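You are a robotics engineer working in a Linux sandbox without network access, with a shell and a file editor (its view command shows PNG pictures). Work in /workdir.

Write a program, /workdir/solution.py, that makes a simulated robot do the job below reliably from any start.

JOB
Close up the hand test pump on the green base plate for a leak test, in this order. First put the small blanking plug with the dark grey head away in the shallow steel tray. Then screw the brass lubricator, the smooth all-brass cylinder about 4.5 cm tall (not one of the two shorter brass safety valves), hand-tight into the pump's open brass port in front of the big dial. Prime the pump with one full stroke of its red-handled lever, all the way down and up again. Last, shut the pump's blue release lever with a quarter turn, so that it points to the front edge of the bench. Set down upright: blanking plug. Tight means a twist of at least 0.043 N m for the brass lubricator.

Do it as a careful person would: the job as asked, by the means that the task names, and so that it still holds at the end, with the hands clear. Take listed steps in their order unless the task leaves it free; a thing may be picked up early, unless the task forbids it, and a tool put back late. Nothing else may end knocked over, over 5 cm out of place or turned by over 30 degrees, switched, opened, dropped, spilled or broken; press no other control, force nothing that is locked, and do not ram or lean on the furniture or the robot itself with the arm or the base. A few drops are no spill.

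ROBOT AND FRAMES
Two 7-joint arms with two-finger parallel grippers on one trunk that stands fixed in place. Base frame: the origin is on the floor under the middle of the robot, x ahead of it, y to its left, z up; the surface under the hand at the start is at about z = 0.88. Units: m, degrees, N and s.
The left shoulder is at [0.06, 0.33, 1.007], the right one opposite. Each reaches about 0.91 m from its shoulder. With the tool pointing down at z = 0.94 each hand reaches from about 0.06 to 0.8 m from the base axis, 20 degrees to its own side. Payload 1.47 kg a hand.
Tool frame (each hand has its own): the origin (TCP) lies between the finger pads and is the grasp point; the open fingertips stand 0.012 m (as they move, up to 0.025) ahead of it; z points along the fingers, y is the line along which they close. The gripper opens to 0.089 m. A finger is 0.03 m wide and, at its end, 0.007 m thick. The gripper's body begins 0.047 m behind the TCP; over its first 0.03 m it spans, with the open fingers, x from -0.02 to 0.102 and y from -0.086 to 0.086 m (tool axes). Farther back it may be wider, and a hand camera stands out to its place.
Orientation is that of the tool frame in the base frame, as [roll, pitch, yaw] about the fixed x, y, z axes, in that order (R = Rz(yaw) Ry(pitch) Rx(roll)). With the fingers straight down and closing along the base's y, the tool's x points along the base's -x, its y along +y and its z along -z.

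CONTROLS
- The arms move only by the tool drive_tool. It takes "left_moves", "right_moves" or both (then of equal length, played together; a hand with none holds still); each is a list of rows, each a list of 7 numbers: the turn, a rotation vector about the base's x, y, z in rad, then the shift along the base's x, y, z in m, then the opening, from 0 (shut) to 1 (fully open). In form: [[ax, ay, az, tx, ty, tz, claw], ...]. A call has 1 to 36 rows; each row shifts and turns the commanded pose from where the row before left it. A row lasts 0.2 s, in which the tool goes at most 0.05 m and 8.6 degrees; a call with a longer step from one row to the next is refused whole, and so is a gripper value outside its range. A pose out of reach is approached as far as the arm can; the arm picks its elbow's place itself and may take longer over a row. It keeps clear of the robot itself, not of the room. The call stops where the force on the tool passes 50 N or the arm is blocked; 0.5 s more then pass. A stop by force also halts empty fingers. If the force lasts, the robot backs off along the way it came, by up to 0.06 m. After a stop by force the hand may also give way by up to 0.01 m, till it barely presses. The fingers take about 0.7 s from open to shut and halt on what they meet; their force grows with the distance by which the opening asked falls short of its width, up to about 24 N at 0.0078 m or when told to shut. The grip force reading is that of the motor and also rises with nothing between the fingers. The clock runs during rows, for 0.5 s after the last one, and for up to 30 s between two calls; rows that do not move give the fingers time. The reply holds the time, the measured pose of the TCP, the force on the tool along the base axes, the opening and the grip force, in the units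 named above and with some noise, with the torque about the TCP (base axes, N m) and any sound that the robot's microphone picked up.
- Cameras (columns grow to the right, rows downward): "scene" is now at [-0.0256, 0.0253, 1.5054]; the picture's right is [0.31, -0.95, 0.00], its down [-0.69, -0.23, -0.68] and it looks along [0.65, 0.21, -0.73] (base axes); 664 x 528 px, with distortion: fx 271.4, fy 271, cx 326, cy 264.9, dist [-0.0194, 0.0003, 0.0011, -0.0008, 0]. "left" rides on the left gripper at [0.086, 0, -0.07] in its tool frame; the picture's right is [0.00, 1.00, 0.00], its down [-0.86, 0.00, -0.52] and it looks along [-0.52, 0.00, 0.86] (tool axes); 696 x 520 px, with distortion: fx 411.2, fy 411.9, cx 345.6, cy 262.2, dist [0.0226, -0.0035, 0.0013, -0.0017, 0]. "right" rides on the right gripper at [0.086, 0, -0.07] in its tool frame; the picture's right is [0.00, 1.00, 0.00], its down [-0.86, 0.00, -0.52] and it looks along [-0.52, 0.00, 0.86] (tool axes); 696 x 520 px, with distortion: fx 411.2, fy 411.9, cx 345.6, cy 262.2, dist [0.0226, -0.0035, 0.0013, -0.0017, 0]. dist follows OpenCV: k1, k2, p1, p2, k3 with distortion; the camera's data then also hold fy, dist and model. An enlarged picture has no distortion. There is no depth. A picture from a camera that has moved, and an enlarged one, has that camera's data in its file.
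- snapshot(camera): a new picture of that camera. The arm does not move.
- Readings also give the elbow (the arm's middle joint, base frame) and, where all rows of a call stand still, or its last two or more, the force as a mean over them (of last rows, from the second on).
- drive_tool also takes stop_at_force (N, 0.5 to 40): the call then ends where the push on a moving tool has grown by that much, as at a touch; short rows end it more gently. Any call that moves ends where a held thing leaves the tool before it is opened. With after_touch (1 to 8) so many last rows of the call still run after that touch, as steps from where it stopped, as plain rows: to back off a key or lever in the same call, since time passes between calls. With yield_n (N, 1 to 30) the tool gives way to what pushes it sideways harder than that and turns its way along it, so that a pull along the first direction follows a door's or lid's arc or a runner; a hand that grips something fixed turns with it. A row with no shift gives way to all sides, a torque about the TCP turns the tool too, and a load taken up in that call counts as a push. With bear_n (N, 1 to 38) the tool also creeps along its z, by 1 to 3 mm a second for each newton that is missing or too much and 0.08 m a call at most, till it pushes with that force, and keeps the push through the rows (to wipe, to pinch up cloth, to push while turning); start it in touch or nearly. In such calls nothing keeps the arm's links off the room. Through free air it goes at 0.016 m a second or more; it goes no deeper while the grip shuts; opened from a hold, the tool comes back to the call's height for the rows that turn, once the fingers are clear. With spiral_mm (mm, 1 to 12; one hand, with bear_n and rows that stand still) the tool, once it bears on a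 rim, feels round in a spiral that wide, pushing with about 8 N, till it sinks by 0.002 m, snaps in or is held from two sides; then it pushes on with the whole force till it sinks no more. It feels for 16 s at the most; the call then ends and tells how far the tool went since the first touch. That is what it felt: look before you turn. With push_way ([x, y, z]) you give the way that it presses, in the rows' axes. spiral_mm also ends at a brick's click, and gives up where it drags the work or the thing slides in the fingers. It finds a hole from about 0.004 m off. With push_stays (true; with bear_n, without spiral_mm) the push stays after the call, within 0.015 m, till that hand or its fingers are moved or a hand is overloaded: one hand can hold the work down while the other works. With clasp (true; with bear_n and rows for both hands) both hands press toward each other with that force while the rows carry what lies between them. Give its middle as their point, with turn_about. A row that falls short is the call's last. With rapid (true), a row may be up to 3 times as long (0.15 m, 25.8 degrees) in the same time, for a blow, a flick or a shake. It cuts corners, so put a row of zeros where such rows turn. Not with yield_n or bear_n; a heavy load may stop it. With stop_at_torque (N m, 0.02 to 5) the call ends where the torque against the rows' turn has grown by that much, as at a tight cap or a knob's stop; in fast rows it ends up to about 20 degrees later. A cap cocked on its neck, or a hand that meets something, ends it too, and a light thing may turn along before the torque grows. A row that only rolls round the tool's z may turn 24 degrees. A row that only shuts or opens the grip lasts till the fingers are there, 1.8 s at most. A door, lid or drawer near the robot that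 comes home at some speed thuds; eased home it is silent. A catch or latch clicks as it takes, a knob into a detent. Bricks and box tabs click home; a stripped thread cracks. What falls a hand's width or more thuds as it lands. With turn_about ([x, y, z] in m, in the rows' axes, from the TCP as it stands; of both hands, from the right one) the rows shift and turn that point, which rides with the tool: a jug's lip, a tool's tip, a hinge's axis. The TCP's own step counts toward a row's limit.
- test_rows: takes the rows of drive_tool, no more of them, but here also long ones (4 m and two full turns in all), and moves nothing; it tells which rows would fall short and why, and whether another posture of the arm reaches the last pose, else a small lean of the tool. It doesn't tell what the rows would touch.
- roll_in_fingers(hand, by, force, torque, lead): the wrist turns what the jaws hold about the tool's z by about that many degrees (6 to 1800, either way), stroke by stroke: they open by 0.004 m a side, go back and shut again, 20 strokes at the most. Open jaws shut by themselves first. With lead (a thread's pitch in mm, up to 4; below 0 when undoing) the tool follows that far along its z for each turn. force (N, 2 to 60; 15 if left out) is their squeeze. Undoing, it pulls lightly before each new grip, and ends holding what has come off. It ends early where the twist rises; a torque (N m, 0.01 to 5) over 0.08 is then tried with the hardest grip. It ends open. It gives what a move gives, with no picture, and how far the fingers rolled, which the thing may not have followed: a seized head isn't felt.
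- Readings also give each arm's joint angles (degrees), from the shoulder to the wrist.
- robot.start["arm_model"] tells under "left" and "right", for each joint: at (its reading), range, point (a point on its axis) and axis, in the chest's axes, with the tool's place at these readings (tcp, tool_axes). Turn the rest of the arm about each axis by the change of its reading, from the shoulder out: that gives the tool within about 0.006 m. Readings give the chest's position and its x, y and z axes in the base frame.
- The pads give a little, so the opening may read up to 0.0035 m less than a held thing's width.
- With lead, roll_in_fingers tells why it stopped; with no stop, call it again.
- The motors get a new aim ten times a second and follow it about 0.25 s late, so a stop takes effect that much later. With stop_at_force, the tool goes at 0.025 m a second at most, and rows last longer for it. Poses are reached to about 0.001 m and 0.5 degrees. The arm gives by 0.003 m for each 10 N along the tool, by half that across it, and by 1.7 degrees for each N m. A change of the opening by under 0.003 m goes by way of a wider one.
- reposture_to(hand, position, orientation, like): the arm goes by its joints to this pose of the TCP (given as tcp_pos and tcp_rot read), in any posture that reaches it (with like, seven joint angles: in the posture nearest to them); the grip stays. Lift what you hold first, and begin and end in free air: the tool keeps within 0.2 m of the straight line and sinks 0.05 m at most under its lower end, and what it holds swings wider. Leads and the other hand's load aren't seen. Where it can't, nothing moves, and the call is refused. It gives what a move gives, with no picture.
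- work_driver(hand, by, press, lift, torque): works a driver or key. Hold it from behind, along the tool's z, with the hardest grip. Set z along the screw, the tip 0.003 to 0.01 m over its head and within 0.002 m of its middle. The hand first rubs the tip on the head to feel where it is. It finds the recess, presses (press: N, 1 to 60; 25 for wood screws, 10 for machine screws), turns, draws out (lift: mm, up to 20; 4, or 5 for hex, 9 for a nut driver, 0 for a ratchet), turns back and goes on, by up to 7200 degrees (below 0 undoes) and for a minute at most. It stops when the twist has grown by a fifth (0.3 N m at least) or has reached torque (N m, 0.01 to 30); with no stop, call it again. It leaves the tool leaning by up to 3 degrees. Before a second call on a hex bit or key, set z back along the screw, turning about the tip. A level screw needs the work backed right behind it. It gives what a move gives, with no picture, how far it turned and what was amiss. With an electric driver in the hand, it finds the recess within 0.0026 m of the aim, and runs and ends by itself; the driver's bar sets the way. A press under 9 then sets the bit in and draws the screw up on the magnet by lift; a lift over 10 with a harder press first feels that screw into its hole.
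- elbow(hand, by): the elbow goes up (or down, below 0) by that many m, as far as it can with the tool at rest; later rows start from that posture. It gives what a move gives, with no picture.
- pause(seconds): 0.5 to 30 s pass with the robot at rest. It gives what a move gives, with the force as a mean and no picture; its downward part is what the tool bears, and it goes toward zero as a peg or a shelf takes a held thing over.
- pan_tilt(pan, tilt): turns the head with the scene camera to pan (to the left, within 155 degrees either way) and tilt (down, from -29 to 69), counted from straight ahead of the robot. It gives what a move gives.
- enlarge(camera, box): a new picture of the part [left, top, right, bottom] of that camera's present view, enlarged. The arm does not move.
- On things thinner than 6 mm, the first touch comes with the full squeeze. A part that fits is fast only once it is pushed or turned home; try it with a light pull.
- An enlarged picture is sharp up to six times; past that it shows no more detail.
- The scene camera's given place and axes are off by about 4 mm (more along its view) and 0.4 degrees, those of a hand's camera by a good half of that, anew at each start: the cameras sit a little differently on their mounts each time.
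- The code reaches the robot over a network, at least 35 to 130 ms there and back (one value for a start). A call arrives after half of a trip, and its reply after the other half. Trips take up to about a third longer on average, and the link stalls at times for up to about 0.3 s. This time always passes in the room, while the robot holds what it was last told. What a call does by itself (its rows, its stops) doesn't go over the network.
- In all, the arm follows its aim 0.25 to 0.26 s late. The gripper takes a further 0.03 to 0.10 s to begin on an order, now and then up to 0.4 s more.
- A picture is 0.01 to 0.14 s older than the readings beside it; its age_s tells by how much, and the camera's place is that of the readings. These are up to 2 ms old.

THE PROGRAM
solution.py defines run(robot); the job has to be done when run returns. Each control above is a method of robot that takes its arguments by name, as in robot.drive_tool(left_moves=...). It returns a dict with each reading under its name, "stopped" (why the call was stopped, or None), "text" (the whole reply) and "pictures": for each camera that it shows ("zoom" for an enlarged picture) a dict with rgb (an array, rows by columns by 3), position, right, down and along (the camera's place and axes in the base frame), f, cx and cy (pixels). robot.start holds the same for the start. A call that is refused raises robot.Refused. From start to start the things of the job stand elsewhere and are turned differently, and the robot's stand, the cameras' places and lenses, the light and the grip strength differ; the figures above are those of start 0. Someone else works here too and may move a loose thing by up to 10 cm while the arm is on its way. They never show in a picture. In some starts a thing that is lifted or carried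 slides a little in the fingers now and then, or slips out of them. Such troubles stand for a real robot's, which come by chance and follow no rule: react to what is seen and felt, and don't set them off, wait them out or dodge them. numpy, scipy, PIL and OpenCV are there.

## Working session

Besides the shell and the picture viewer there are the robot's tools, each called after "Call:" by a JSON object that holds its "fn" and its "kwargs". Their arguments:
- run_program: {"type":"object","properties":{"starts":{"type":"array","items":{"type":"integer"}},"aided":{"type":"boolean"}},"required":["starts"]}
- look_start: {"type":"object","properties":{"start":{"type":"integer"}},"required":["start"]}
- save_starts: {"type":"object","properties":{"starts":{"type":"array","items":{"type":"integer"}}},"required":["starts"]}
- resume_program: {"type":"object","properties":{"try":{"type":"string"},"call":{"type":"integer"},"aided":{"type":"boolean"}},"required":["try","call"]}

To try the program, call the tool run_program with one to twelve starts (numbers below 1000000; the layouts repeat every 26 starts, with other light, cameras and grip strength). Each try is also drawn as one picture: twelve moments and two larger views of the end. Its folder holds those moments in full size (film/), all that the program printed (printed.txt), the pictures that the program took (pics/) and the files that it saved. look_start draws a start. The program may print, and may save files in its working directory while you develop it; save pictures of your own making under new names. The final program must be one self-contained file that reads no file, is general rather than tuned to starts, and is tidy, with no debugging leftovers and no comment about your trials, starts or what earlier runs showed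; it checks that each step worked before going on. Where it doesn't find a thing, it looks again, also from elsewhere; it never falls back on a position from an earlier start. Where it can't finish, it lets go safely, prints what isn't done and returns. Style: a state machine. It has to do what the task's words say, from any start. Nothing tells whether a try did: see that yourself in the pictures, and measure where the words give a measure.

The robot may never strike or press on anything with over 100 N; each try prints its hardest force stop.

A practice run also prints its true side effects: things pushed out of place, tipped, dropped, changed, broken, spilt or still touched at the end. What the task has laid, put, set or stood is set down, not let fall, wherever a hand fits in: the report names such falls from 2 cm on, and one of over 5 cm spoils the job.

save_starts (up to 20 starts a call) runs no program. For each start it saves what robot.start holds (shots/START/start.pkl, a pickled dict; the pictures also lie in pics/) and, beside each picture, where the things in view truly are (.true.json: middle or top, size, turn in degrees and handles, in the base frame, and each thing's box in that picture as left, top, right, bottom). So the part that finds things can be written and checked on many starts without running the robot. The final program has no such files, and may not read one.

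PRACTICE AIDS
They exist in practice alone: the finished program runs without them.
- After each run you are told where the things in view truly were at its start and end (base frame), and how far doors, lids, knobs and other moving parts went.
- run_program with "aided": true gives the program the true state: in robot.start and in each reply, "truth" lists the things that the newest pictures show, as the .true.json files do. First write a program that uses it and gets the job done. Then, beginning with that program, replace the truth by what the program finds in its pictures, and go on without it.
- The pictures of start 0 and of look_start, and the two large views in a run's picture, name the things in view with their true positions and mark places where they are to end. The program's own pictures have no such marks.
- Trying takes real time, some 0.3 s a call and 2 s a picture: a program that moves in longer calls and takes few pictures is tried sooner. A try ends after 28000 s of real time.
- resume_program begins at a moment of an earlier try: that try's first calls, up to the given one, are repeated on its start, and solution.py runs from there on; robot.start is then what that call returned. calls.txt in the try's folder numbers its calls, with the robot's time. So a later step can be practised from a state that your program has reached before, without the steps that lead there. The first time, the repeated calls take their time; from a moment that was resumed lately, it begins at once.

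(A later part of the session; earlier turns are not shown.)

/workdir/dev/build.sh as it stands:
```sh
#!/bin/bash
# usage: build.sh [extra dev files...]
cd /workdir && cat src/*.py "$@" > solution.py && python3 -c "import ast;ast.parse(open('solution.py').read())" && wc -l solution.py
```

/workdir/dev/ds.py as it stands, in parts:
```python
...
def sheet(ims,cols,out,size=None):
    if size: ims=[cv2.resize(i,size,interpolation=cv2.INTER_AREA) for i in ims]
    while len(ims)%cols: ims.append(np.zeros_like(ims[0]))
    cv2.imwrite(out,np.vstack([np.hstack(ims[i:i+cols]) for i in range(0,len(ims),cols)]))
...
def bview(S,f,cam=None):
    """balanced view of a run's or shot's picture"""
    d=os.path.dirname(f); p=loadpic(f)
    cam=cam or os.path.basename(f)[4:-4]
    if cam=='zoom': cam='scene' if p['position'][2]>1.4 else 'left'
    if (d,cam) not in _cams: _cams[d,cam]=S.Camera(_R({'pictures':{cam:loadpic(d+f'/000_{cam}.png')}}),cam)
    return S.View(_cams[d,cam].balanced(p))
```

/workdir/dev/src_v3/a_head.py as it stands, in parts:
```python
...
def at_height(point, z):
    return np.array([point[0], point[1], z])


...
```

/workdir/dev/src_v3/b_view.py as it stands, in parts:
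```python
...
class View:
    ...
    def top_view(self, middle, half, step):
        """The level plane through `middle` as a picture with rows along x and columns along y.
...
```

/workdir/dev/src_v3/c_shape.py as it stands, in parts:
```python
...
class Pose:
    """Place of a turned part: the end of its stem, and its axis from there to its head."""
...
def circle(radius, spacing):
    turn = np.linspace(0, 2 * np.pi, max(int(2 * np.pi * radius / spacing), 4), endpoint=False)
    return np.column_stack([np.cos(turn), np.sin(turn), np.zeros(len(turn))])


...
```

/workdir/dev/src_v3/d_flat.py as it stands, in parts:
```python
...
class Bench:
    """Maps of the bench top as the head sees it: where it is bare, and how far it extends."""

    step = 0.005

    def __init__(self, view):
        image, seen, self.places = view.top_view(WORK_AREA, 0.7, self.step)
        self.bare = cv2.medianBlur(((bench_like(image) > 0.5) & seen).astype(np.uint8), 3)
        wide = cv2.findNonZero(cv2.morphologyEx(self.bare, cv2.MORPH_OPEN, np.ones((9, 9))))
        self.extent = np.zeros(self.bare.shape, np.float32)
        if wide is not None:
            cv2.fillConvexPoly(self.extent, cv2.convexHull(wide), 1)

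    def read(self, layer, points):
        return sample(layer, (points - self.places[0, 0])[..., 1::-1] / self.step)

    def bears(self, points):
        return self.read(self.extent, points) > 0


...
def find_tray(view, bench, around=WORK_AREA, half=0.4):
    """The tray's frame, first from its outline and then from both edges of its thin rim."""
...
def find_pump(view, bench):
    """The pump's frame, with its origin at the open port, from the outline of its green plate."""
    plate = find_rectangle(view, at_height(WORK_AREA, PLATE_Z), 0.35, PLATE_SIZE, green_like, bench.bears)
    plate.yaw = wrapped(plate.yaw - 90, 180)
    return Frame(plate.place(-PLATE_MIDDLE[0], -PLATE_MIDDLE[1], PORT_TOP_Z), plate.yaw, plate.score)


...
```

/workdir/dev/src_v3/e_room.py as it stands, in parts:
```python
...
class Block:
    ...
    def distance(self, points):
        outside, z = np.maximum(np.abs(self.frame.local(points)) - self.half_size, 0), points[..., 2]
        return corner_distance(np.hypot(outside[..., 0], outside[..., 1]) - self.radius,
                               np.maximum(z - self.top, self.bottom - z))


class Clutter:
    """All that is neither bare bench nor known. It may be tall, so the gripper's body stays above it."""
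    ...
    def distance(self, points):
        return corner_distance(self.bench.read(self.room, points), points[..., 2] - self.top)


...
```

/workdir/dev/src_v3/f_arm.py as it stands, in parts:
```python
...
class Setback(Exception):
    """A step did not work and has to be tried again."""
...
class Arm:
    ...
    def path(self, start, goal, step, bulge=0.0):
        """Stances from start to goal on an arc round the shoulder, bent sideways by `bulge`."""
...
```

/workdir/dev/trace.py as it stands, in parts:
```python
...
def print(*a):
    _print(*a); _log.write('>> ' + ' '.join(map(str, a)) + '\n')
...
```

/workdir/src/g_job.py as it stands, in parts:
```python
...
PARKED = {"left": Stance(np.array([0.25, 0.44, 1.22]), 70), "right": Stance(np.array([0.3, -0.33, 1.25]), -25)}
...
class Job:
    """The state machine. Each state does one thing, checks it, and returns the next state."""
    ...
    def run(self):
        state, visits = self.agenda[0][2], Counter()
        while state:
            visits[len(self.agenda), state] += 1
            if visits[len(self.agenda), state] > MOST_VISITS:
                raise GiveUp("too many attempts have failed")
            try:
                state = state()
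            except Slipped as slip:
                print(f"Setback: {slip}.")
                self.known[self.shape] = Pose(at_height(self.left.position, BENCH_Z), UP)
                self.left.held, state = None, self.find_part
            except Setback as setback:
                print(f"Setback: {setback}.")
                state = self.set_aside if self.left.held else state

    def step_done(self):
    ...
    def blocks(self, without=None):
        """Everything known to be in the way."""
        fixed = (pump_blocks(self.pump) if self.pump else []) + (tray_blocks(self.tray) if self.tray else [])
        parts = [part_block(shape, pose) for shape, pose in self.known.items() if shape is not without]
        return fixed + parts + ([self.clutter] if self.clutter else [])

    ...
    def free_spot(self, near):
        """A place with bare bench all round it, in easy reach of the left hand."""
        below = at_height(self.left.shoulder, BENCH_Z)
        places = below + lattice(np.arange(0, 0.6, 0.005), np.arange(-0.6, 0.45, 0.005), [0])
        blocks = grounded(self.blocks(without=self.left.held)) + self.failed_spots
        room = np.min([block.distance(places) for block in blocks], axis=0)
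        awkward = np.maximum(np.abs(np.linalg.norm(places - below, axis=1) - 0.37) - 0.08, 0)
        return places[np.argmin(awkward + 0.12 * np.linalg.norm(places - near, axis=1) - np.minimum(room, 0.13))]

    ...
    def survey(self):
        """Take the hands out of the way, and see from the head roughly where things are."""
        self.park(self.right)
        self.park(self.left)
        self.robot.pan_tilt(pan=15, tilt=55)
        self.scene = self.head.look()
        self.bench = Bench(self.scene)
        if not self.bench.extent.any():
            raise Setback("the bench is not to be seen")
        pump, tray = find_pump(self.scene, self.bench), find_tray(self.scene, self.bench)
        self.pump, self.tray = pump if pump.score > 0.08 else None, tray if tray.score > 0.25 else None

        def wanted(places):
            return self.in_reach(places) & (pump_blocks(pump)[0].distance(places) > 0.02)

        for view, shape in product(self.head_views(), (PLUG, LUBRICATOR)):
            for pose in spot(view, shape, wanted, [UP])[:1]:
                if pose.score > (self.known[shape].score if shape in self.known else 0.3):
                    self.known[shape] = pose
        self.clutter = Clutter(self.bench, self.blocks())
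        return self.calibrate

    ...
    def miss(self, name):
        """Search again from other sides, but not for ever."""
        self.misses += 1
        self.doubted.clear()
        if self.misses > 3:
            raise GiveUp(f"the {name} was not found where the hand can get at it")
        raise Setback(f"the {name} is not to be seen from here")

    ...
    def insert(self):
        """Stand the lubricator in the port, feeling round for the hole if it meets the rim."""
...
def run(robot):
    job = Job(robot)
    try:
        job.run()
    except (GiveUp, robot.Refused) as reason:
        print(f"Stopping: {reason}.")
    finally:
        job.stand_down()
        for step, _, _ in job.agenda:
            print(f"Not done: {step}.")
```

```bash
cd /workdir && sed -n '56,60p' runs/024_start76/calls.txt | cut -c1-400; cat > dev/t_slips.py <<'EOF'
import glob,re,ast,numpy as np
for f in sorted(glob.glob('runs/*/trace.txt')):
    L=open(f).read().split('\n')
    for i,l in enumerate(L):
        m=re.match(r'>> Setback: the (.*) slipped',l)
        if not m: continue
        j=max(k for k in range(i) if re.match(r'\s+#\d+ l ',L[k]))
        if any('FORCED' in x for x in L[j-3:j]): continue
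        p=np.array(ast.literal_eval(re.search(r'p(\[.*?\])',L[j])[1])); r=re.search(r'r(\[.*?\])',L[j])[1]
        row=re.search(r' n(\d+)',L[j])[1],re.search(r'row (\d+)',L[j])
        nm='blanking plug' if 'plug' in m[1] else 'brass lubricator'
        T=None
        for x in L[j:]:
            if x.startswith('== pick'): break
            t=re.search('TRUTH '+nm+r' \((\[.*?\]), (\w+)',x)
            if t: T=t
        st=[x for x in L[:i] if x.startswith('==')][-1].split()[1]
        print(f[5:-10],nm[:5],st,'row',row[1] and row[1][1],'/',row[0],p,r.split(',')[1],'->',T and (T[1],T[2],'moved %.0f mm'%(1000*np.hypot(*(np.array(ast.literal_eval(T[1]))-p)[:2]))))
EOF
python3 dev/t_slips.py
```

```text
56 106.0 s drive_tool
57 108.7 s drive_tool
58 125.9 s drive_tool
59 127.0 s drive_tool
60 127.8 s drive_tool
011_start0 blank put_in_tray row 9 / 36 [0.3094 0.089  0.955 ]  -0.1 -> ('[0.284, 0.097, 0.891]', '90', 'moved 27 mm')
011_start0 blank put_in_tray row 12 / 26 [0.3742 0.2049 0.9562]  -0.4 -> ('[0.326, 0.257, 0.891]', '90', 'moved 71 mm')
011_start0 brass set_aside row 2 / 2 [0.4035 0.246  0.9489]  -18.4 -> ('[0.414, 0.263, 0.892]', '90', 'moved 20 mm')
011_start0 brass insert row 9 / 27 [0.4454 0.2527 0.955 ]  0.0 -> ('[0.432, 0.251, 0.892]', '90', 'moved 14 mm')
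011_start0 brass set_aside row 11 / 28 [0.3966 0.2319 0.9618]  9.1 -> ('[0.396, 0.277, 0.892]', '90', 'moved 45 mm')
011_start0 brass insert row 7 / 28 [0.4126 0.2738 0.9545]  0.0 -> None
013_start2 blank put_in_tray row 15 / 20 [0.3569 0.3859 0.9565]  0.5 -> ('[0.285, 0.519, 0.891]', '90', 'moved 151 mm')
013_start4 blank set_aside row 34 / 36 [0.5549 0.2874 0.9446]  -0.1 -> ('[0.538, 0.195, 0.891]', '90', 'moved 94 mm')
013_start4 blank set_aside row 23 / 36 [0.5343 0.2136 0.9525]  -7.3 -> ('[0.578, 0.207, 0.891]', '90', 'moved 44 mm')
013_start4 brass insert row 8 / 32 [0.34   0.2194 0.9541]  -0.6 -> ('[0.301, 0.237, 0.902]', '0', 'moved 43 mm')
013_start4 brass insert row 8 / 31 [0.3359 0.2191 0.9544]  0.0 -> None
013_start4 brass insert row 21 / 31 [0.4857 0.1161 0.9582]  0.0 -> ('[0.473, 0.091, 0.892]', '90', 'moved 28 mm')
013_start5 brass insert row 14 / 14 [0.5165 0.1414 0.9594]  0.0 -> ('[0.437, 0.154, 0.892]', '90', 'moved 80 mm')
013_start7 blank put_in_tray row 29 / 32 [0.537  0.0928 0.9594]  0.1 -> ('[0.512, 0.079, 0.891]', '90', 'moved 29 mm')
021_start0 blank put_in_tray row 7 / 27 [0.4289 0.2084 0.9539]  24.1 -> ('[0.394, 0.217, 0.891]', '90', 'moved 36 mm')
021_start5 brass set_aside row 19 / 29 [0.4025 0.2615 0.9458]  -25.3 -> ('[0.413, 0.21, 0.892]', '90', 'moved 53 mm')
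021_start7 blank set_aside row 7 / 16 [0.551  0.1025 0.9454]  -0.2 -> ('[0.578, 0.109, 0.895]', '90', 'moved 28 mm')
021_start7 brass insert row 9 / 20 [0.473  0.0654 0.9537]  0.0 -> ('[0.446, 0.13, 0.892]', '90', 'moved 70 mm')
022_start2 blank set_aside row 11 / 23 [0.3223 0.472  0.9531]  3.6 -> ('[0.274, 0.386, 0.891]', '90', 'moved 99 mm')
022_start2 blank set_aside row 30 / 36 [0.3234 0.4982 0.953 ]  -21.7 -> ('[0.459, 0.494, 0.891]', '90', 'moved 136 mm')
022_start2 blank put_in_tray row 7 / 36 [0.4343 0.5782 0.9536]  -0.2 -> ('[0.376, 0.622, 0.891]', '90', 'moved 73 mm')
023_start13 brass insert row 8 / 26 [0.3649 0.0797 0.953 ]  -0.1 -> None
024_start73 blank put_in_tray row 11 / 34 [0.3872 0.3505 0.9527]  0.2 -> ('[0.269, 0.348, 0.891]', '90', 'moved 118 mm')
024_start73 blank set_aside row 3 / 5 [0.3285 0.2484 0.9541]  -51.2 -> ('[0.236, 0.258, 0.891]', '90', 'moved 93 mm')
024_start73 brass insert row 9 / 17 [0.434  0.035  0.9559]  0.0 -> ('[0.387, 0.048, 0.902]', '0', 'moved 49 mm')
024_start73 brass insert row 12 / 16 [0.4819 0.0233 0.9591]  -0.2 -> ('[0.382, 0.036, 0.892]', '90', 'moved 101 mm')
024_start73 brass set_aside row 8 / 26 [0.2888 0.1186 0.9618]  26.6 -> ('[0.295, 0.121, 0.892]', '90', 'moved 7 mm')
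024_start73 brass insert row 15 / 25 [0.4036 0.0621 0.9568]  -0.2 -> ('[0.35, 0.078, 0.902]', '0', 'moved 56 mm')
```

```bash
cd /workdir && python3 - <<'EOF'
def sub(p,old,new,n=1):
    s=open(p).read(); assert s.count(old)==n,(p,old,s.count(old)); open(p,'w').write(s.replace(old,new))
p='src/d_flat.py'
sub(p,'''    """Maps of the bench top as the head sees it: where it is bare, and how far it extends."""''','''    """Maps of the bench top as the head sees it: where it is bare, and how far it is to its edge."""''')
sub(p,'''        self.extent = np.zeros(self.bare.shape, np.float32)
        if wide is not None:
            cv2.fillConvexPoly(self.extent, cv2.convexHull(wide), 1)
''','''        extent = np.zeros_like(self.bare)
        if wide is not None:
            cv2.fillConvexPoly(extent, cv2.convexHull(wide), 1)
        self.margin = self.step * cv2.distanceTransform(extent, cv2.DIST_L2, 5)
''')
sub(p,'self.read(self.extent, points) > 0','self.read(self.margin, points) > 0')
p='src/g_job.py'
sub(p,'''        self.robot.pan_tilt(pan=15, tilt=55)
''','''        self.robot.pan_tilt(pan=15 + 10 * self.misses, tilt=55)
''')
sub(p,'''        if not self.bench.extent.any():
            raise Setback("the bench is not to be seen")
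''','''        if not self.bench.margin.any():
            self.miss("bench")
''')
sub(p,'''        """A place with bare bench all round it, in easy reach of the left hand."""''','''        """A place with bare bench all round it, well back from the edge, in easy reach of the left hand."""''')
sub(p,'''        room = np.min([block.distance(places) for block in blocks], axis=0)
''','''        room = np.min([0.65 * self.bench.read(self.bench.margin, places),
                       *(block.distance(places) for block in blocks)], axis=0)
''')
sub(p,'''            except Setback as setback:
                print(f"Setback: {setback}.")
                state = self.set_aside if self.left.held else state
''','''            except (Setback, self.robot.Refused) as setback:
                print(f"Setback: {setback}.")
                state = self.after_setback(state)

    def after_setback(self, state):
        """Empty the hand first, and look at a part again before it is handled again."""
        if self.left.held:
            return self.set_aside
        handling = self.pick, self.nudge, self.set_aside, self.put_in_tray, self.insert, self.straddle, self.screw
        return self.find_part if state in handling else state
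''')
sub(p,'except (GiveUp, robot.Refused) as reason:','except GiveUp as reason:')
EOF
cat > dev/t_free2.py <<'EOF'
import sys,pickle,numpy as np
sys.path.insert(0,'dev'); from ds import *
L=lib(); ims=[]
for d in sys.argv[1:]:
    f=sorted(glob.glob(d+'/pics/*_scene.png'))[1]; v=bview(L,f)
    j=L.Job.__new__(L.Job); j.bench=L.Bench(v); j.pump=L.find_pump(v,j.bench); j.tray=L.find_tray(v,j.bench); j.failed_spots=[]; j.clutter=None
    import re,ast
    t=open(d+'/trace.txt').read(); j.known={}
    for nm,sh in (('blanking plug',L.PLUG),('brass lubricator',L.LUBRICATOR)):
        j.known[sh]=L.Pose(L.at_height(ast.literal_eval(re.search('TRUTH '+nm+r' \((\[.*?\])',t)[1]),0.88),L.UP)
    j.clutter=L.Clutter(j.bench,j.blocks()); j.left=type('H',(),dict(shoulder=np.array([0.06,0.33,1.007]),held=None))()
    im,seen,pl=v.top_view(np.array([0.5,0.3,0.88]),0.45,0.003); im=np.ascontiguousarray(im[::-1,::-1,::-1]).astype(np.uint8)
    def px(p): return (int((0.75-p[1])/0.003),int((0.95-p[0])/0.003))
    cv2.circle(im,px(j.free_spot(L.PARKED['left'].position)),5,(255,255,255),2)
    j.left.held=L.PLUG; cv2.circle(im,px(j.free_spot(j.known[L.PLUG].foot)),7,(0,255,0),2)
    j.left.held=L.LUBRICATOR; del j.known[L.PLUG]; cv2.circle(im,px(j.free_spot(j.pump.origin)),9,(0,0,255),2)
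    ims.append(im)
sheet(ims,4,'view/m.png')
EOF
python3 dev/t_free2.py runs/024_start7[0-7] runs/023_start1[2-6] runs/017_start{6,10,3}
```

```text
(no output)
```

View /workdir/view/m.png

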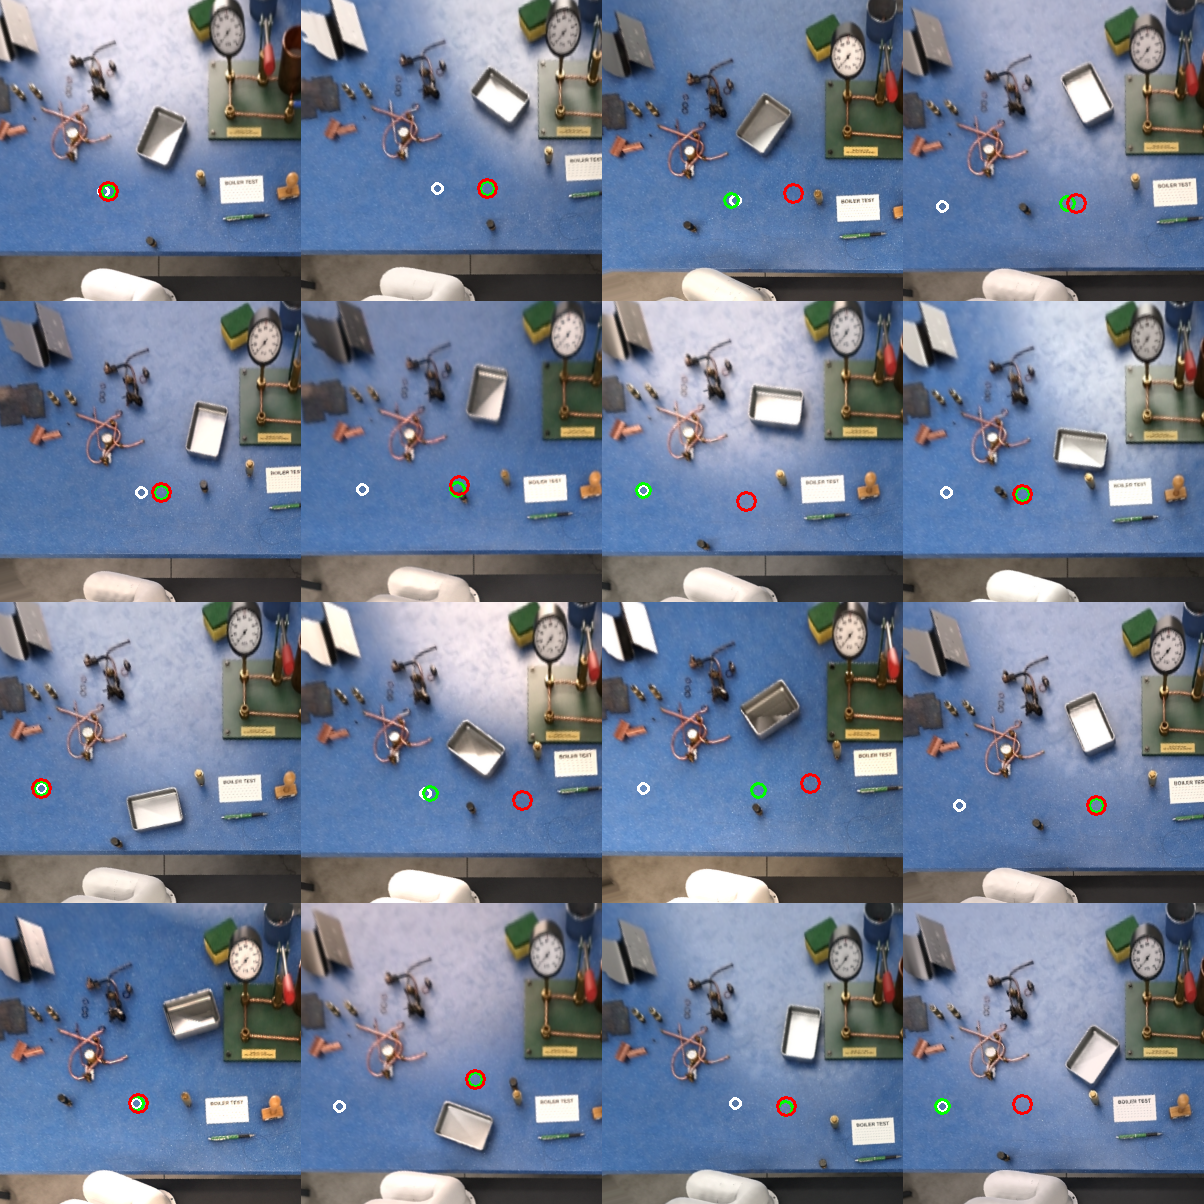

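```bash
cd /workdir && dev/build.sh && wc -l solution.py && awk 'length>120' solution.py | head; grep -n "open(\|print(\|pickle\|truth" solution.py; sed -n 1,420p solution.py
```

```text
1702 solution.py
1702 solution.py
1143:                print(f"Setback: {slip}.")
1147:                print(f"Setback: {setback}.")
1158:        print(f"Done: {self.agenda.pop(0)[0]}.")
1410:            print(f"Setback: the hand cannot get at the {shape.name}.")
1422:            print(f"Setback: the fingers met something on their way to the {shape.name}.")
1427:            print(f"Setback: the {shape.name} was not where the fingers expected it.")
1515:            print(f"Setback: the {self.shape.name} did not touch down where it should.")
1539:            print("Setback: the tray is not where it was.")
1570:            print("Setback: the lubricator did not go into the port.")
1587:        print("Setback: the fingers met something on their way to the lubricator.")
1606:            print("Setback: the lubricator has not come tight.")
1698:        print(f"Stopping: {reason}.")
1702:            print(f"Not done: {step}.")
"""Close up the hand test pump for a leak test.

The left hand stands the blanking plug in the tray and screws the lubricator
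into the port; the right hand works the pump lever and shuts the release lever.
Everything is found in the robot's own pictures. `Job` is the state machine.
Lengths are in metres, angles in degrees, all in the robot's base frame.
"""
from collections import Counter
from contextlib import suppress
from copy import copy
from dataclasses import dataclass, replace
from itertools import chain, islice, product

import cv2
import numpy as np
from scipy.ndimage import map_coordinates, maximum_filter
from scipy.optimize import least_squares, minimize
from scipy.spatial.transform import Rotation
from scipy.stats import theilslopes

MM = 0.001
UP = np.array([0.0, 0.0, 1.0])
BENCH_Z, BENCH_COLOUR = 0.88, np.array([82, 112, 157])
WORK_AREA = np.array([0.48, 0.12, BENCH_Z])


def unit(vector):
    return np.asarray(vector, float) / np.linalg.norm(vector)


def heading(degrees):
    """The level unit vector that points this many degrees left of straight ahead."""
    return np.array([np.cos(np.radians(degrees)), np.sin(np.radians(degrees)), 0.0])


def bearing(vector):
    return float(np.degrees(np.arctan2(vector[1], vector[0])))


def at_height(point, z):
    return np.array([point[0], point[1], z])


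def apart(a, b):
    """Distance between two points as seen from above."""
    return float(np.hypot(a[0] - b[0], a[1] - b[1]))


def wrapped(degrees, turn=360):
    return (degrees + turn / 2) % turn - turn / 2


def ramp(value, low, high):
    return np.clip((value - low) / (high - low), 0.0, 1.0)


def lattice(*ranges):
    """All points whose coordinates are taken from these ranges, one point a row."""
    return np.stack(np.meshgrid(*ranges, indexing="ij"), -1).reshape(-1, len(ranges))


# --------------------------------------------------------------------------- pictures

class View:
    """A picture with its camera; `mount` corrects the camera's place and axes."""

    def __init__(self, picture, mount=(0.0,) * 6):
        self.rgb = np.asarray(picture["rgb"], np.float32)
        axes = np.array([picture[name] for name in ("right", "down", "along")], float)
        self.eye = np.array(picture["position"], float) + np.asarray(mount[:3]) @ axes
        self.axes = Rotation.from_rotvec(mount[3:]).as_matrix() @ axes
        self.focal = np.array([picture["f"], picture.get("fy", picture["f"])], float)
        self.centre = np.array([picture["cx"], picture["cy"]], float)
        self.dist = picture.get("dist")

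    def pixels(self, points):
        local = (np.asarray(points, float) - self.eye) @ self.axes.T
        flat = local[..., :2] / np.maximum(local[..., 2:], 1e-3)
        if self.dist is not None:
            x, y = np.moveaxis(flat.clip(-2, 2), -1, 0)
            k1, k2, p1, p2, k3 = self.dist
            r2 = x * x + y * y
            gain = 1 + r2 * (k1 + r2 * (k2 + r2 * k3))
            flat = np.stack([x * gain + 2 * p1 * x * y + p2 * (r2 + 2 * x * x),
                             y * gain + 2 * p2 * x * y + p1 * (r2 + 2 * y * y)], -1)
        return flat * self.focal + self.centre

    def on_level(self, pixels, z):
        """Where the rays through these pixels meet the level plane at height z."""
        flat = (np.asarray(pixels, float).reshape(-1, 2) - self.centre) / self.focal
        if self.dist is not None:
            flat = cv2.undistortPoints(flat[:, None], np.eye(3), np.array(self.dist, float))[:, 0]
        rays = np.column_stack([flat, np.ones(len(flat))]) @ self.axes
        return self.eye + rays * ((z - self.eye[2]) / np.minimum(rays[:, 2], -1e-3))[:, None]

    def shows(self, points, margin=0):
        where = self.pixels(points)
        return ((where >= margin) & (where < np.array(self.rgb.shape[1::-1]) - 1 - margin)).all(-1)

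    def pixel_size(self, point):
        return float((np.asarray(point) - self.eye) @ self.axes[2] / self.focal[0])

    def box(self, point, half):
        """A box of the picture that reaches `half` to either side of a point."""
        size = np.array(self.rgb.shape[1::-1])
        reach = size * min(half / abs(self.pixel_size(point)) / size[0], 0.5)
        middle = np.clip(self.pixels(point), reach, size - reach)
        return [int(edge) for edge in (*(middle - reach), *(middle + reach))]

    def shrunk(self, factor):
        """The same view with `factor` times fewer pixels each way."""
        small = copy(self)
        if factor > 1:
            small.rgb = cv2.resize(self.rgb, None, fx=1 / factor, fy=1 / factor, interpolation=cv2.INTER_AREA)
            small.focal, small.centre = self.focal / factor, (self.centre + 0.5) / factor - 0.5
        return small

    def top_view(self, middle, half, step):
        """The level plane through `middle` as a picture with rows along x and columns along y.

        Returns the picture, the mask of what the camera saw, and each pixel's place.
        """
        offsets = np.arange(-half, half + step / 2, step)
        places = middle + np.stack(np.meshgrid(offsets, offsets, [0.0], indexing="ij"), -1)[:, :, 0]
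        where = self.pixels(places).astype(np.float32)
        source = blur(self.rgb, 0.4 * step / abs(self.pixel_size(middle)))
        image = cv2.remap(source, where[..., 0], where[..., 1], cv2.INTER_LINEAR,
                          borderMode=cv2.BORDER_REPLICATE)
        return image, self.shows(places), places


class Camera:
    """One of the robot's cameras. Its colours are balanced on the bench in its first picture."""

    def __init__(self, robot, name):
        self.robot, self.name = robot, name
        self.first, self.mount = robot.start["pictures"][name], np.zeros(6)
        rgb = np.asarray(self.first["rgb"], np.float32)
        bench = rgb[bench_like(rgb) > 0.5]
        self.gain = BENCH_COLOUR / np.median(bench, axis=0) if len(bench) > 1000 else np.ones(3)

    def balanced(self, picture):
        return {**picture, "rgb": np.minimum(picture["rgb"] * self.gain, 255)}

    def picture(self):
        return self.balanced(self.robot.snapshot(camera=self.name)["pictures"][self.name])

    def look(self):
        return View(self.picture(), self.mount)

    def enlarge(self, box):
        return View(self.balanced(self.robot.enlarge(camera=self.name, box=box)["pictures"]["zoom"]), self.mount)


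def blur(image, sigma):
    return cv2.GaussianBlur(image, (0, 0), max(sigma, 0.3))


def sample(image, pixels):
    return map_coordinates(image, [pixels[..., 1], pixels[..., 0]], order=1, mode="constant")


def warmth(rgb):
    """Above zero for brass and copper, near zero for grey, well below for the blue bench."""
    return (rgb[..., 0] - rgb[..., 2]) / (rgb[..., 0] + rgb[..., 2] + 20)


def bench_like(rgb):
    return ramp(-warmth(rgb), 0.08, 0.18) * ramp(rgb[..., 2], 55, 85)


def fit_mount(pictures, middle):
    """How a hand camera sits on its mount, from its pictures of the speckled bench round `middle`."""
    views = [View(picture) for picture in pictures]
    step, patch, slack = 0.6 * MM, 20, 14
    tops = [view.top_view(middle, 0.13, step) for view in views]
    speckle = [blur(top[0][..., 0], 0.8) - blur(top[0][..., 0], 4) for top in tops]
    usable = [cv2.blur(bench_like(top[0]) * top[1], (2 * patch, 2 * patch)) > 0.9 for top in tops]
    spots = range(patch + slack, len(speckle[0]) - patch - slack, 30)
    matches = []
    for first, second in [(a, b) for a in range(len(views)) for b in range(a)]:
        here, there = [], []
        for row, col in [(r, c) for r in spots for c in spots]:
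            if not (usable[first][row, col] and usable[second][row, col]):
                continue
            piece, field = (speckle[k][row - half:row + half + 1, col - half:col + half + 1]
                            for k, half in ((first, patch), (second, patch + slack)))
            likeness = cv2.matchTemplate(field, piece, cv2.TM_CCOEFF_NORMED)
            r, c = np.unravel_index(likeness.argmax(), likeness.shape)
            if likeness[r, c] < 0.5 or min(r, c) == 0 or max(r, c) == 2 * slack:
                continue
            shift = [k - slack + (line[0] - line[2]) / (2 * (line[0] - 2 * line[1] + line[2]) - 1e-9)
                     for k, line in ((r, likeness[r - 1:r + 2, c]), (c, likeness[r, c - 1:c + 2]))]
            here.append(tops[first][2][row, col])
            there.append(here[-1] + step * np.array([*shift, 0]))
        if here:
            matches.append((first, second, views[first].pixels(here), views[second].pixels(there)))
    if sum(len(match[2]) for match in matches) < 15:
        return None
    lenses = [{**picture, "rgb": np.zeros((1, 1, 3))} for picture in pictures]
    spread = np.array([2 * MM] * 3 + [np.radians(0.2)] * 3)

    def misfit(scaled):
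        moved = [View(lens, scaled * spread) for lens in lenses]
        gaps = [(moved[a].on_level(here, BENCH_Z) - moved[b].on_level(there, BENCH_Z))[:, :2].ravel()
                for a, b, here, there in matches]
        return np.concatenate([np.concatenate(gaps) / (0.3 * MM), scaled])

    return least_squares(misfit, np.zeros(6), loss="soft_l1").x * spread


# --------------------------------------------------------------------------- turned parts

@dataclass
class Pose:
    """Place of a turned part: the end of its stem, and its axis from there to its head."""
    foot: np.ndarray
    axis: np.ndarray
    score: float = 0.0

    def point(self, height):
        return self.foot + height * self.axis

    def moved(self, rotation, shift):
        return Pose(rotation.apply(self.foot) + shift, rotation.apply(self.axis), self.score)

    @property
    def tilt(self):
        return float(np.degrees(np.arccos(np.clip(self.axis[2], -1, 1))))


def across(axis, hint):
    """Two unit vectors square to the axis, the first as near to `hint` as can be."""
    x, y, z = axis
    first = unit(hint - (hint @ axis) * axis + 1e-9 * np.array([y, z, -x]))
    return first, np.array([[0, -z, y], [z, 0, -x], [-y, x, 0]]) @ first


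class Shape:
    """A turned part, measured in mm from the end of its stem.

    `profile` lists (height, radius); `rims` (height, radius) and `sides` (from, to,
    radius) are the lines that show as sharp edges; `waist` is where the fingers take it
    and `steel` is where its grey head begins.
    """

    def __init__(self, name, profile, rims, sides=(), waist=0, steel=np.inf):
        self.name, self.waist, self.steel = name, waist * MM, steel * MM
        self.heights, self.radii = np.array(profile, float).T * MM
        self.rims, self.sides = np.array(rims, float) * MM, np.array(sides, float) * MM
        self.length, self.radius = self.heights[-1], self.radii.max()
        self.sketches = {}

    def frame(self, pose, eye):
        """The part's own axes, with x towards the eye, and the eye's place in them."""
        axes = np.array([*across(pose.axis, eye - pose.foot), pose.axis])
        return axes, axes @ (eye - pose.foot)

    def unhidden(self, points, eye):
        towards = (eye - points) / np.linalg.norm(eye - points, axis=1, keepdims=True)
        along = points[:, None] + towards[:, None] * np.arange(0.7, 50, 1.2)[:, None] * MM
        room = np.interp(along[..., 2], self.heights, self.radii, left=0, right=0)
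        return (np.hypot(along[..., 0], along[..., 1]) > room - 0.15 * MM).all(1)

    def outline(self, eye, spacing):
        """Points and tangents of the edges that the eye sees, all in the part's own frame."""
        points, tangents = [], []
        for height, radius in self.rims:
            ring = circle(radius, spacing)
            points.append(ring * radius + UP * height)
            tangents.append(np.cross(UP, ring))
        for low, high, radius in self.sides if eye[0] > 0.2 * abs(eye[2]) else ():
            heights = np.arange(low + spacing / 2, high, spacing * np.hypot(1, eye[2] / eye[0]))
            for side in (-1, 1):
                points.append(radius * heading(side * np.degrees(np.arccos(radius / eye[0]))) + UP * heights[:, None])
                tangents.append(np.tile(UP, (len(heights), 1)))
        points, tangents = np.concatenate(points), np.concatenate(tangents)
        seen = self.unhidden(points, eye)
        return points[seen], tangents[seen]

    def skin(self, eye):
        """Points of the faces that are turned to the eye, all in the part's own frame."""
        faces = []
        for height in np.arange(8 * MM, self.length - MM, 2.5 * MM):
            radius = np.interp(height, self.heights, self.radii)
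            ring = circle(radius, 3 * MM)
            faces.append((ring * radius + UP * height, ring))
        for end, way in ((0, -1), (-1, 1)):
            for radius in np.array([0.3, 0.75]) * self.radii[end]:
                ring = circle(radius, 2 * MM)
                faces.append((ring * radius + UP * self.heights[end], np.tile(way * UP, (len(ring), 1))))
        points, normals = (np.concatenate(part) for part in zip(*faces))
        keep = (normals @ unit(eye) > 0.4) & self.unhidden(points, eye)
        return points[keep], normals[keep]

    def sketch(self, pose, eye):
        """Outline points and tangents, and the upward skin points with True where they are steel."""
        axes, eye = self.frame(pose, eye)
        key = round(np.degrees(np.arctan2(eye[0], eye[2])) / 3), round(2 * np.log(np.hypot(eye[0], eye[2])))
        if key not in self.sketches:
            self.sketches[key] = (*self.outline(eye, 1.5 * MM), *self.skin(eye))
        points, tangents, skin, normals = self.sketches[key]
        skin = skin[normals @ axes[:, 2] > 0.6]
        return pose.foot + points @ axes, tangents @ axes, pose.foot + skin @ axes, skin[:, 2] > self.steel

    def lowest(self, pose):
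        """Height of the part's lowest point."""
        return float((pose.foot[2] + self.heights * pose.axis[2] - self.radii * np.hypot(*pose.axis[:2])).min())


def circle(radius, spacing):
    turn = np.linspace(0, 2 * np.pi, max(int(2 * np.pi * radius / spacing), 4), endpoint=False)
    return np.column_stack([np.cos(turn), np.sin(turn), np.zeros(len(turn))])


PLUG = Shape("blanking plug",
             profile=[(0, 6.5), (7, 6.5), (7.1, 10), (13, 10), (13.1, 7), (19, 7), (19.9, 11), (30, 11), (31, 10)],
             rims=[(0, 6.5), (7.3, 10), (13, 10), (19.9, 11), (30, 11), (31, 10)],
             sides=[(0, 7, 6.5), (13, 19, 7), (20, 30, 11)], waist=25, steel=13)
LUBRICATOR = Shape("lubricator",
                   profile=[(0, 6.5), (7, 6.5), (7.1, 10), (12, 10), (15, 12), (39.2, 12), (40, 11.3),
                            (40.1, 8.1), (45, 8.1)],
                   rims=[(0, 6.5), (7.3, 10), (15, 12), (39.9, 11.45), (44.8, 8.4)],
                   sides=[(0, 7, 6.5), (15, 39.2, 12)], waist=27)
PORT = Shape("port", profile=[(0, 11), (5.4, 11), (6, 10.4)], rims=[(5.4, 11), (6, 10.4), (6, 7)])


def edge_map(rgb, sigma, power):
    """Edges as complex numbers: twice their direction, and a size that levels off with contrast."""
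    soft = blur(np.sqrt(rgb) * 16, sigma)
    slope = (cv2.Sobel(soft, cv2.CV_32F, 1, 0) + 1j * cv2.Sobel(soft, cv2.CV_32F, 0, 1)) * (sigma / 40)
    return ((slope ** 2).sum(-1) / ((np.abs(slope) ** 2).sum(-1) + 1) ** power).astype(np.complex64)


def edge_pixels(view, points, tangents):
    """Pixels of edge points, and the factors that turn an edge along them into plus one."""
    where, ahead = view.pixels([points, points + 0.1 * MM * tangents])
    way = (ahead - where) @ [1, -1j]
    return where, -way ** 2 / (np.abs(way) ** 2 + 1e-12)


def edge_match(view, edges, points, tangents):
    where, factors = edge_pixels(view, points, tangents)
    return (factors * sample(edges, where)).real


def refine(view, shape, pose, slide_only=False):
    """Move a pose until the part's rims and sides lie on the edges in the picture."""
    size = view.pixel_size(pose.foot)
    middle = shape.length / 2
    for width in (0.7 * MM, 0.35 * MM, 0.2 * MM):
        edges = edge_map(view.rgb, max(width / size, 0.9), 0.75)
        points, tangents = shape.outline(shape.frame(pose, view.eye)[1], 0.8 * MM)
        start, centre = pose, pose.point(middle)
        sight = unit(centre - view.eye)
        shifts = np.eye(3)[:2] if slide_only else np.array([*across(sight, view.axes[0]), 5 * sight])
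        leans = np.array(across(start.axis, view.axes[0])) / (0.4 * shape.length)

        def moved(change):
            change = change * width
            axis = start.axis if slide_only else unit(start.axis + change[3:] @ leans)
            return Pose(centre + change[:len(shifts)] @ shifts - middle * axis, axis)

        def cost(change):
            trial = moved(change)
            axes = shape.frame(trial, view.eye)[0]
            return -edge_match(view, edges, trial.foot + points @ axes, tangents @ axes).mean()

        count = 2 if slide_only else 5
        simplex = np.vstack([np.zeros(count), 1.2 * np.eye(count)])
        pose = moved(minimize(cost, simplex[0], method="Nelder-Mead",
                              options=dict(initial_simplex=simplex, xatol=0.05, fatol=1e-4, maxfev=400)).x)
    edges = edge_map(view.rgb, max(0.3 * MM / size, 0.9), 1.0)
    pose.score = float(edge_match(view, edges, *shape.sketch(pose, view.eye)[:2]).mean())
    return pose


def best_shift(view, shape, poses, shifts):
    """Each of the poses, moved by whichever of the shifts suits the edges in the picture best."""
    edges = edge_map(view.rgb, max(0.4 * MM / view.pixel_size(poses[0].foot), 0.9), 1.0)
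    for pose in poses:
        points, tangents = shape.sketch(pose, view.eye)[:2]
        scores = edge_match(view, edges, points + shifts[:, None], tangents).mean(1)
        yield Pose(pose.foot + shifts[scores.argmax()], pose.axis, scores.max())


def material_maps(rgb):
    """How much each pixel looks like the plug's dark grey steel, and like brass."""
    rgb = blur(rgb, 0.6)
    warm, green = warmth(rgb), (rgb[..., 1] - rgb[..., 0]) / (rgb[..., 0] + 20)
    grey = ramp(warm, -0.08, 0.0) * ramp(-warm, -0.26, -0.17) * ramp(-green, -0.15, -0.05)
    brass = ramp(warm, 0.04, 0.18) * ramp(green, -0.42, -0.32) * ramp(-green, -0.12, -0.03)
    return grey * ramp(-rgb[..., 1], -190, -150), brass


def likelihood(edges, colours):
    return edges * (0.25 + 0.75 * colours)


def with_colours(view, shape, pose):
    """The pose, scored also by whether its upward faces have the part's colours."""
    skin, steel = shape.sketch(pose, view.eye)[2:]
    colours = np.where(steel, *(sample(likeness, view.pixels(skin)) for likeness in material_maps(view.rgb)))
    return Pose(pose.foot, pose.axis, float(likelihood(pose.score, colours.sum() / max(len(skin), 1))))


def blobs(view, size, wanted):
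    """Places of small patches that are warmer or darker than what is round them."""
    found = []
    for cue in (warmth(view.rgb), -0.4 * np.log(view.rgb.mean(-1) + 20)):
        standout = blur(cue, 6 * MM / size) - blur(cue, 18 * MM / size)
        rows, cols = np.nonzero((standout == maximum_filter(standout, int(18 * MM / size))) & (standout > 0.025))
        if len(rows):
            pixels = np.column_stack([cols, rows])[np.argsort(-standout[rows, cols])]
            places = view.on_level(pixels, BENCH_Z + 0.018)
            found += [place for place in places[wanted(places)][:35]
                      if all(apart(place, other) > 8 * MM for other in found)]
    return found
```

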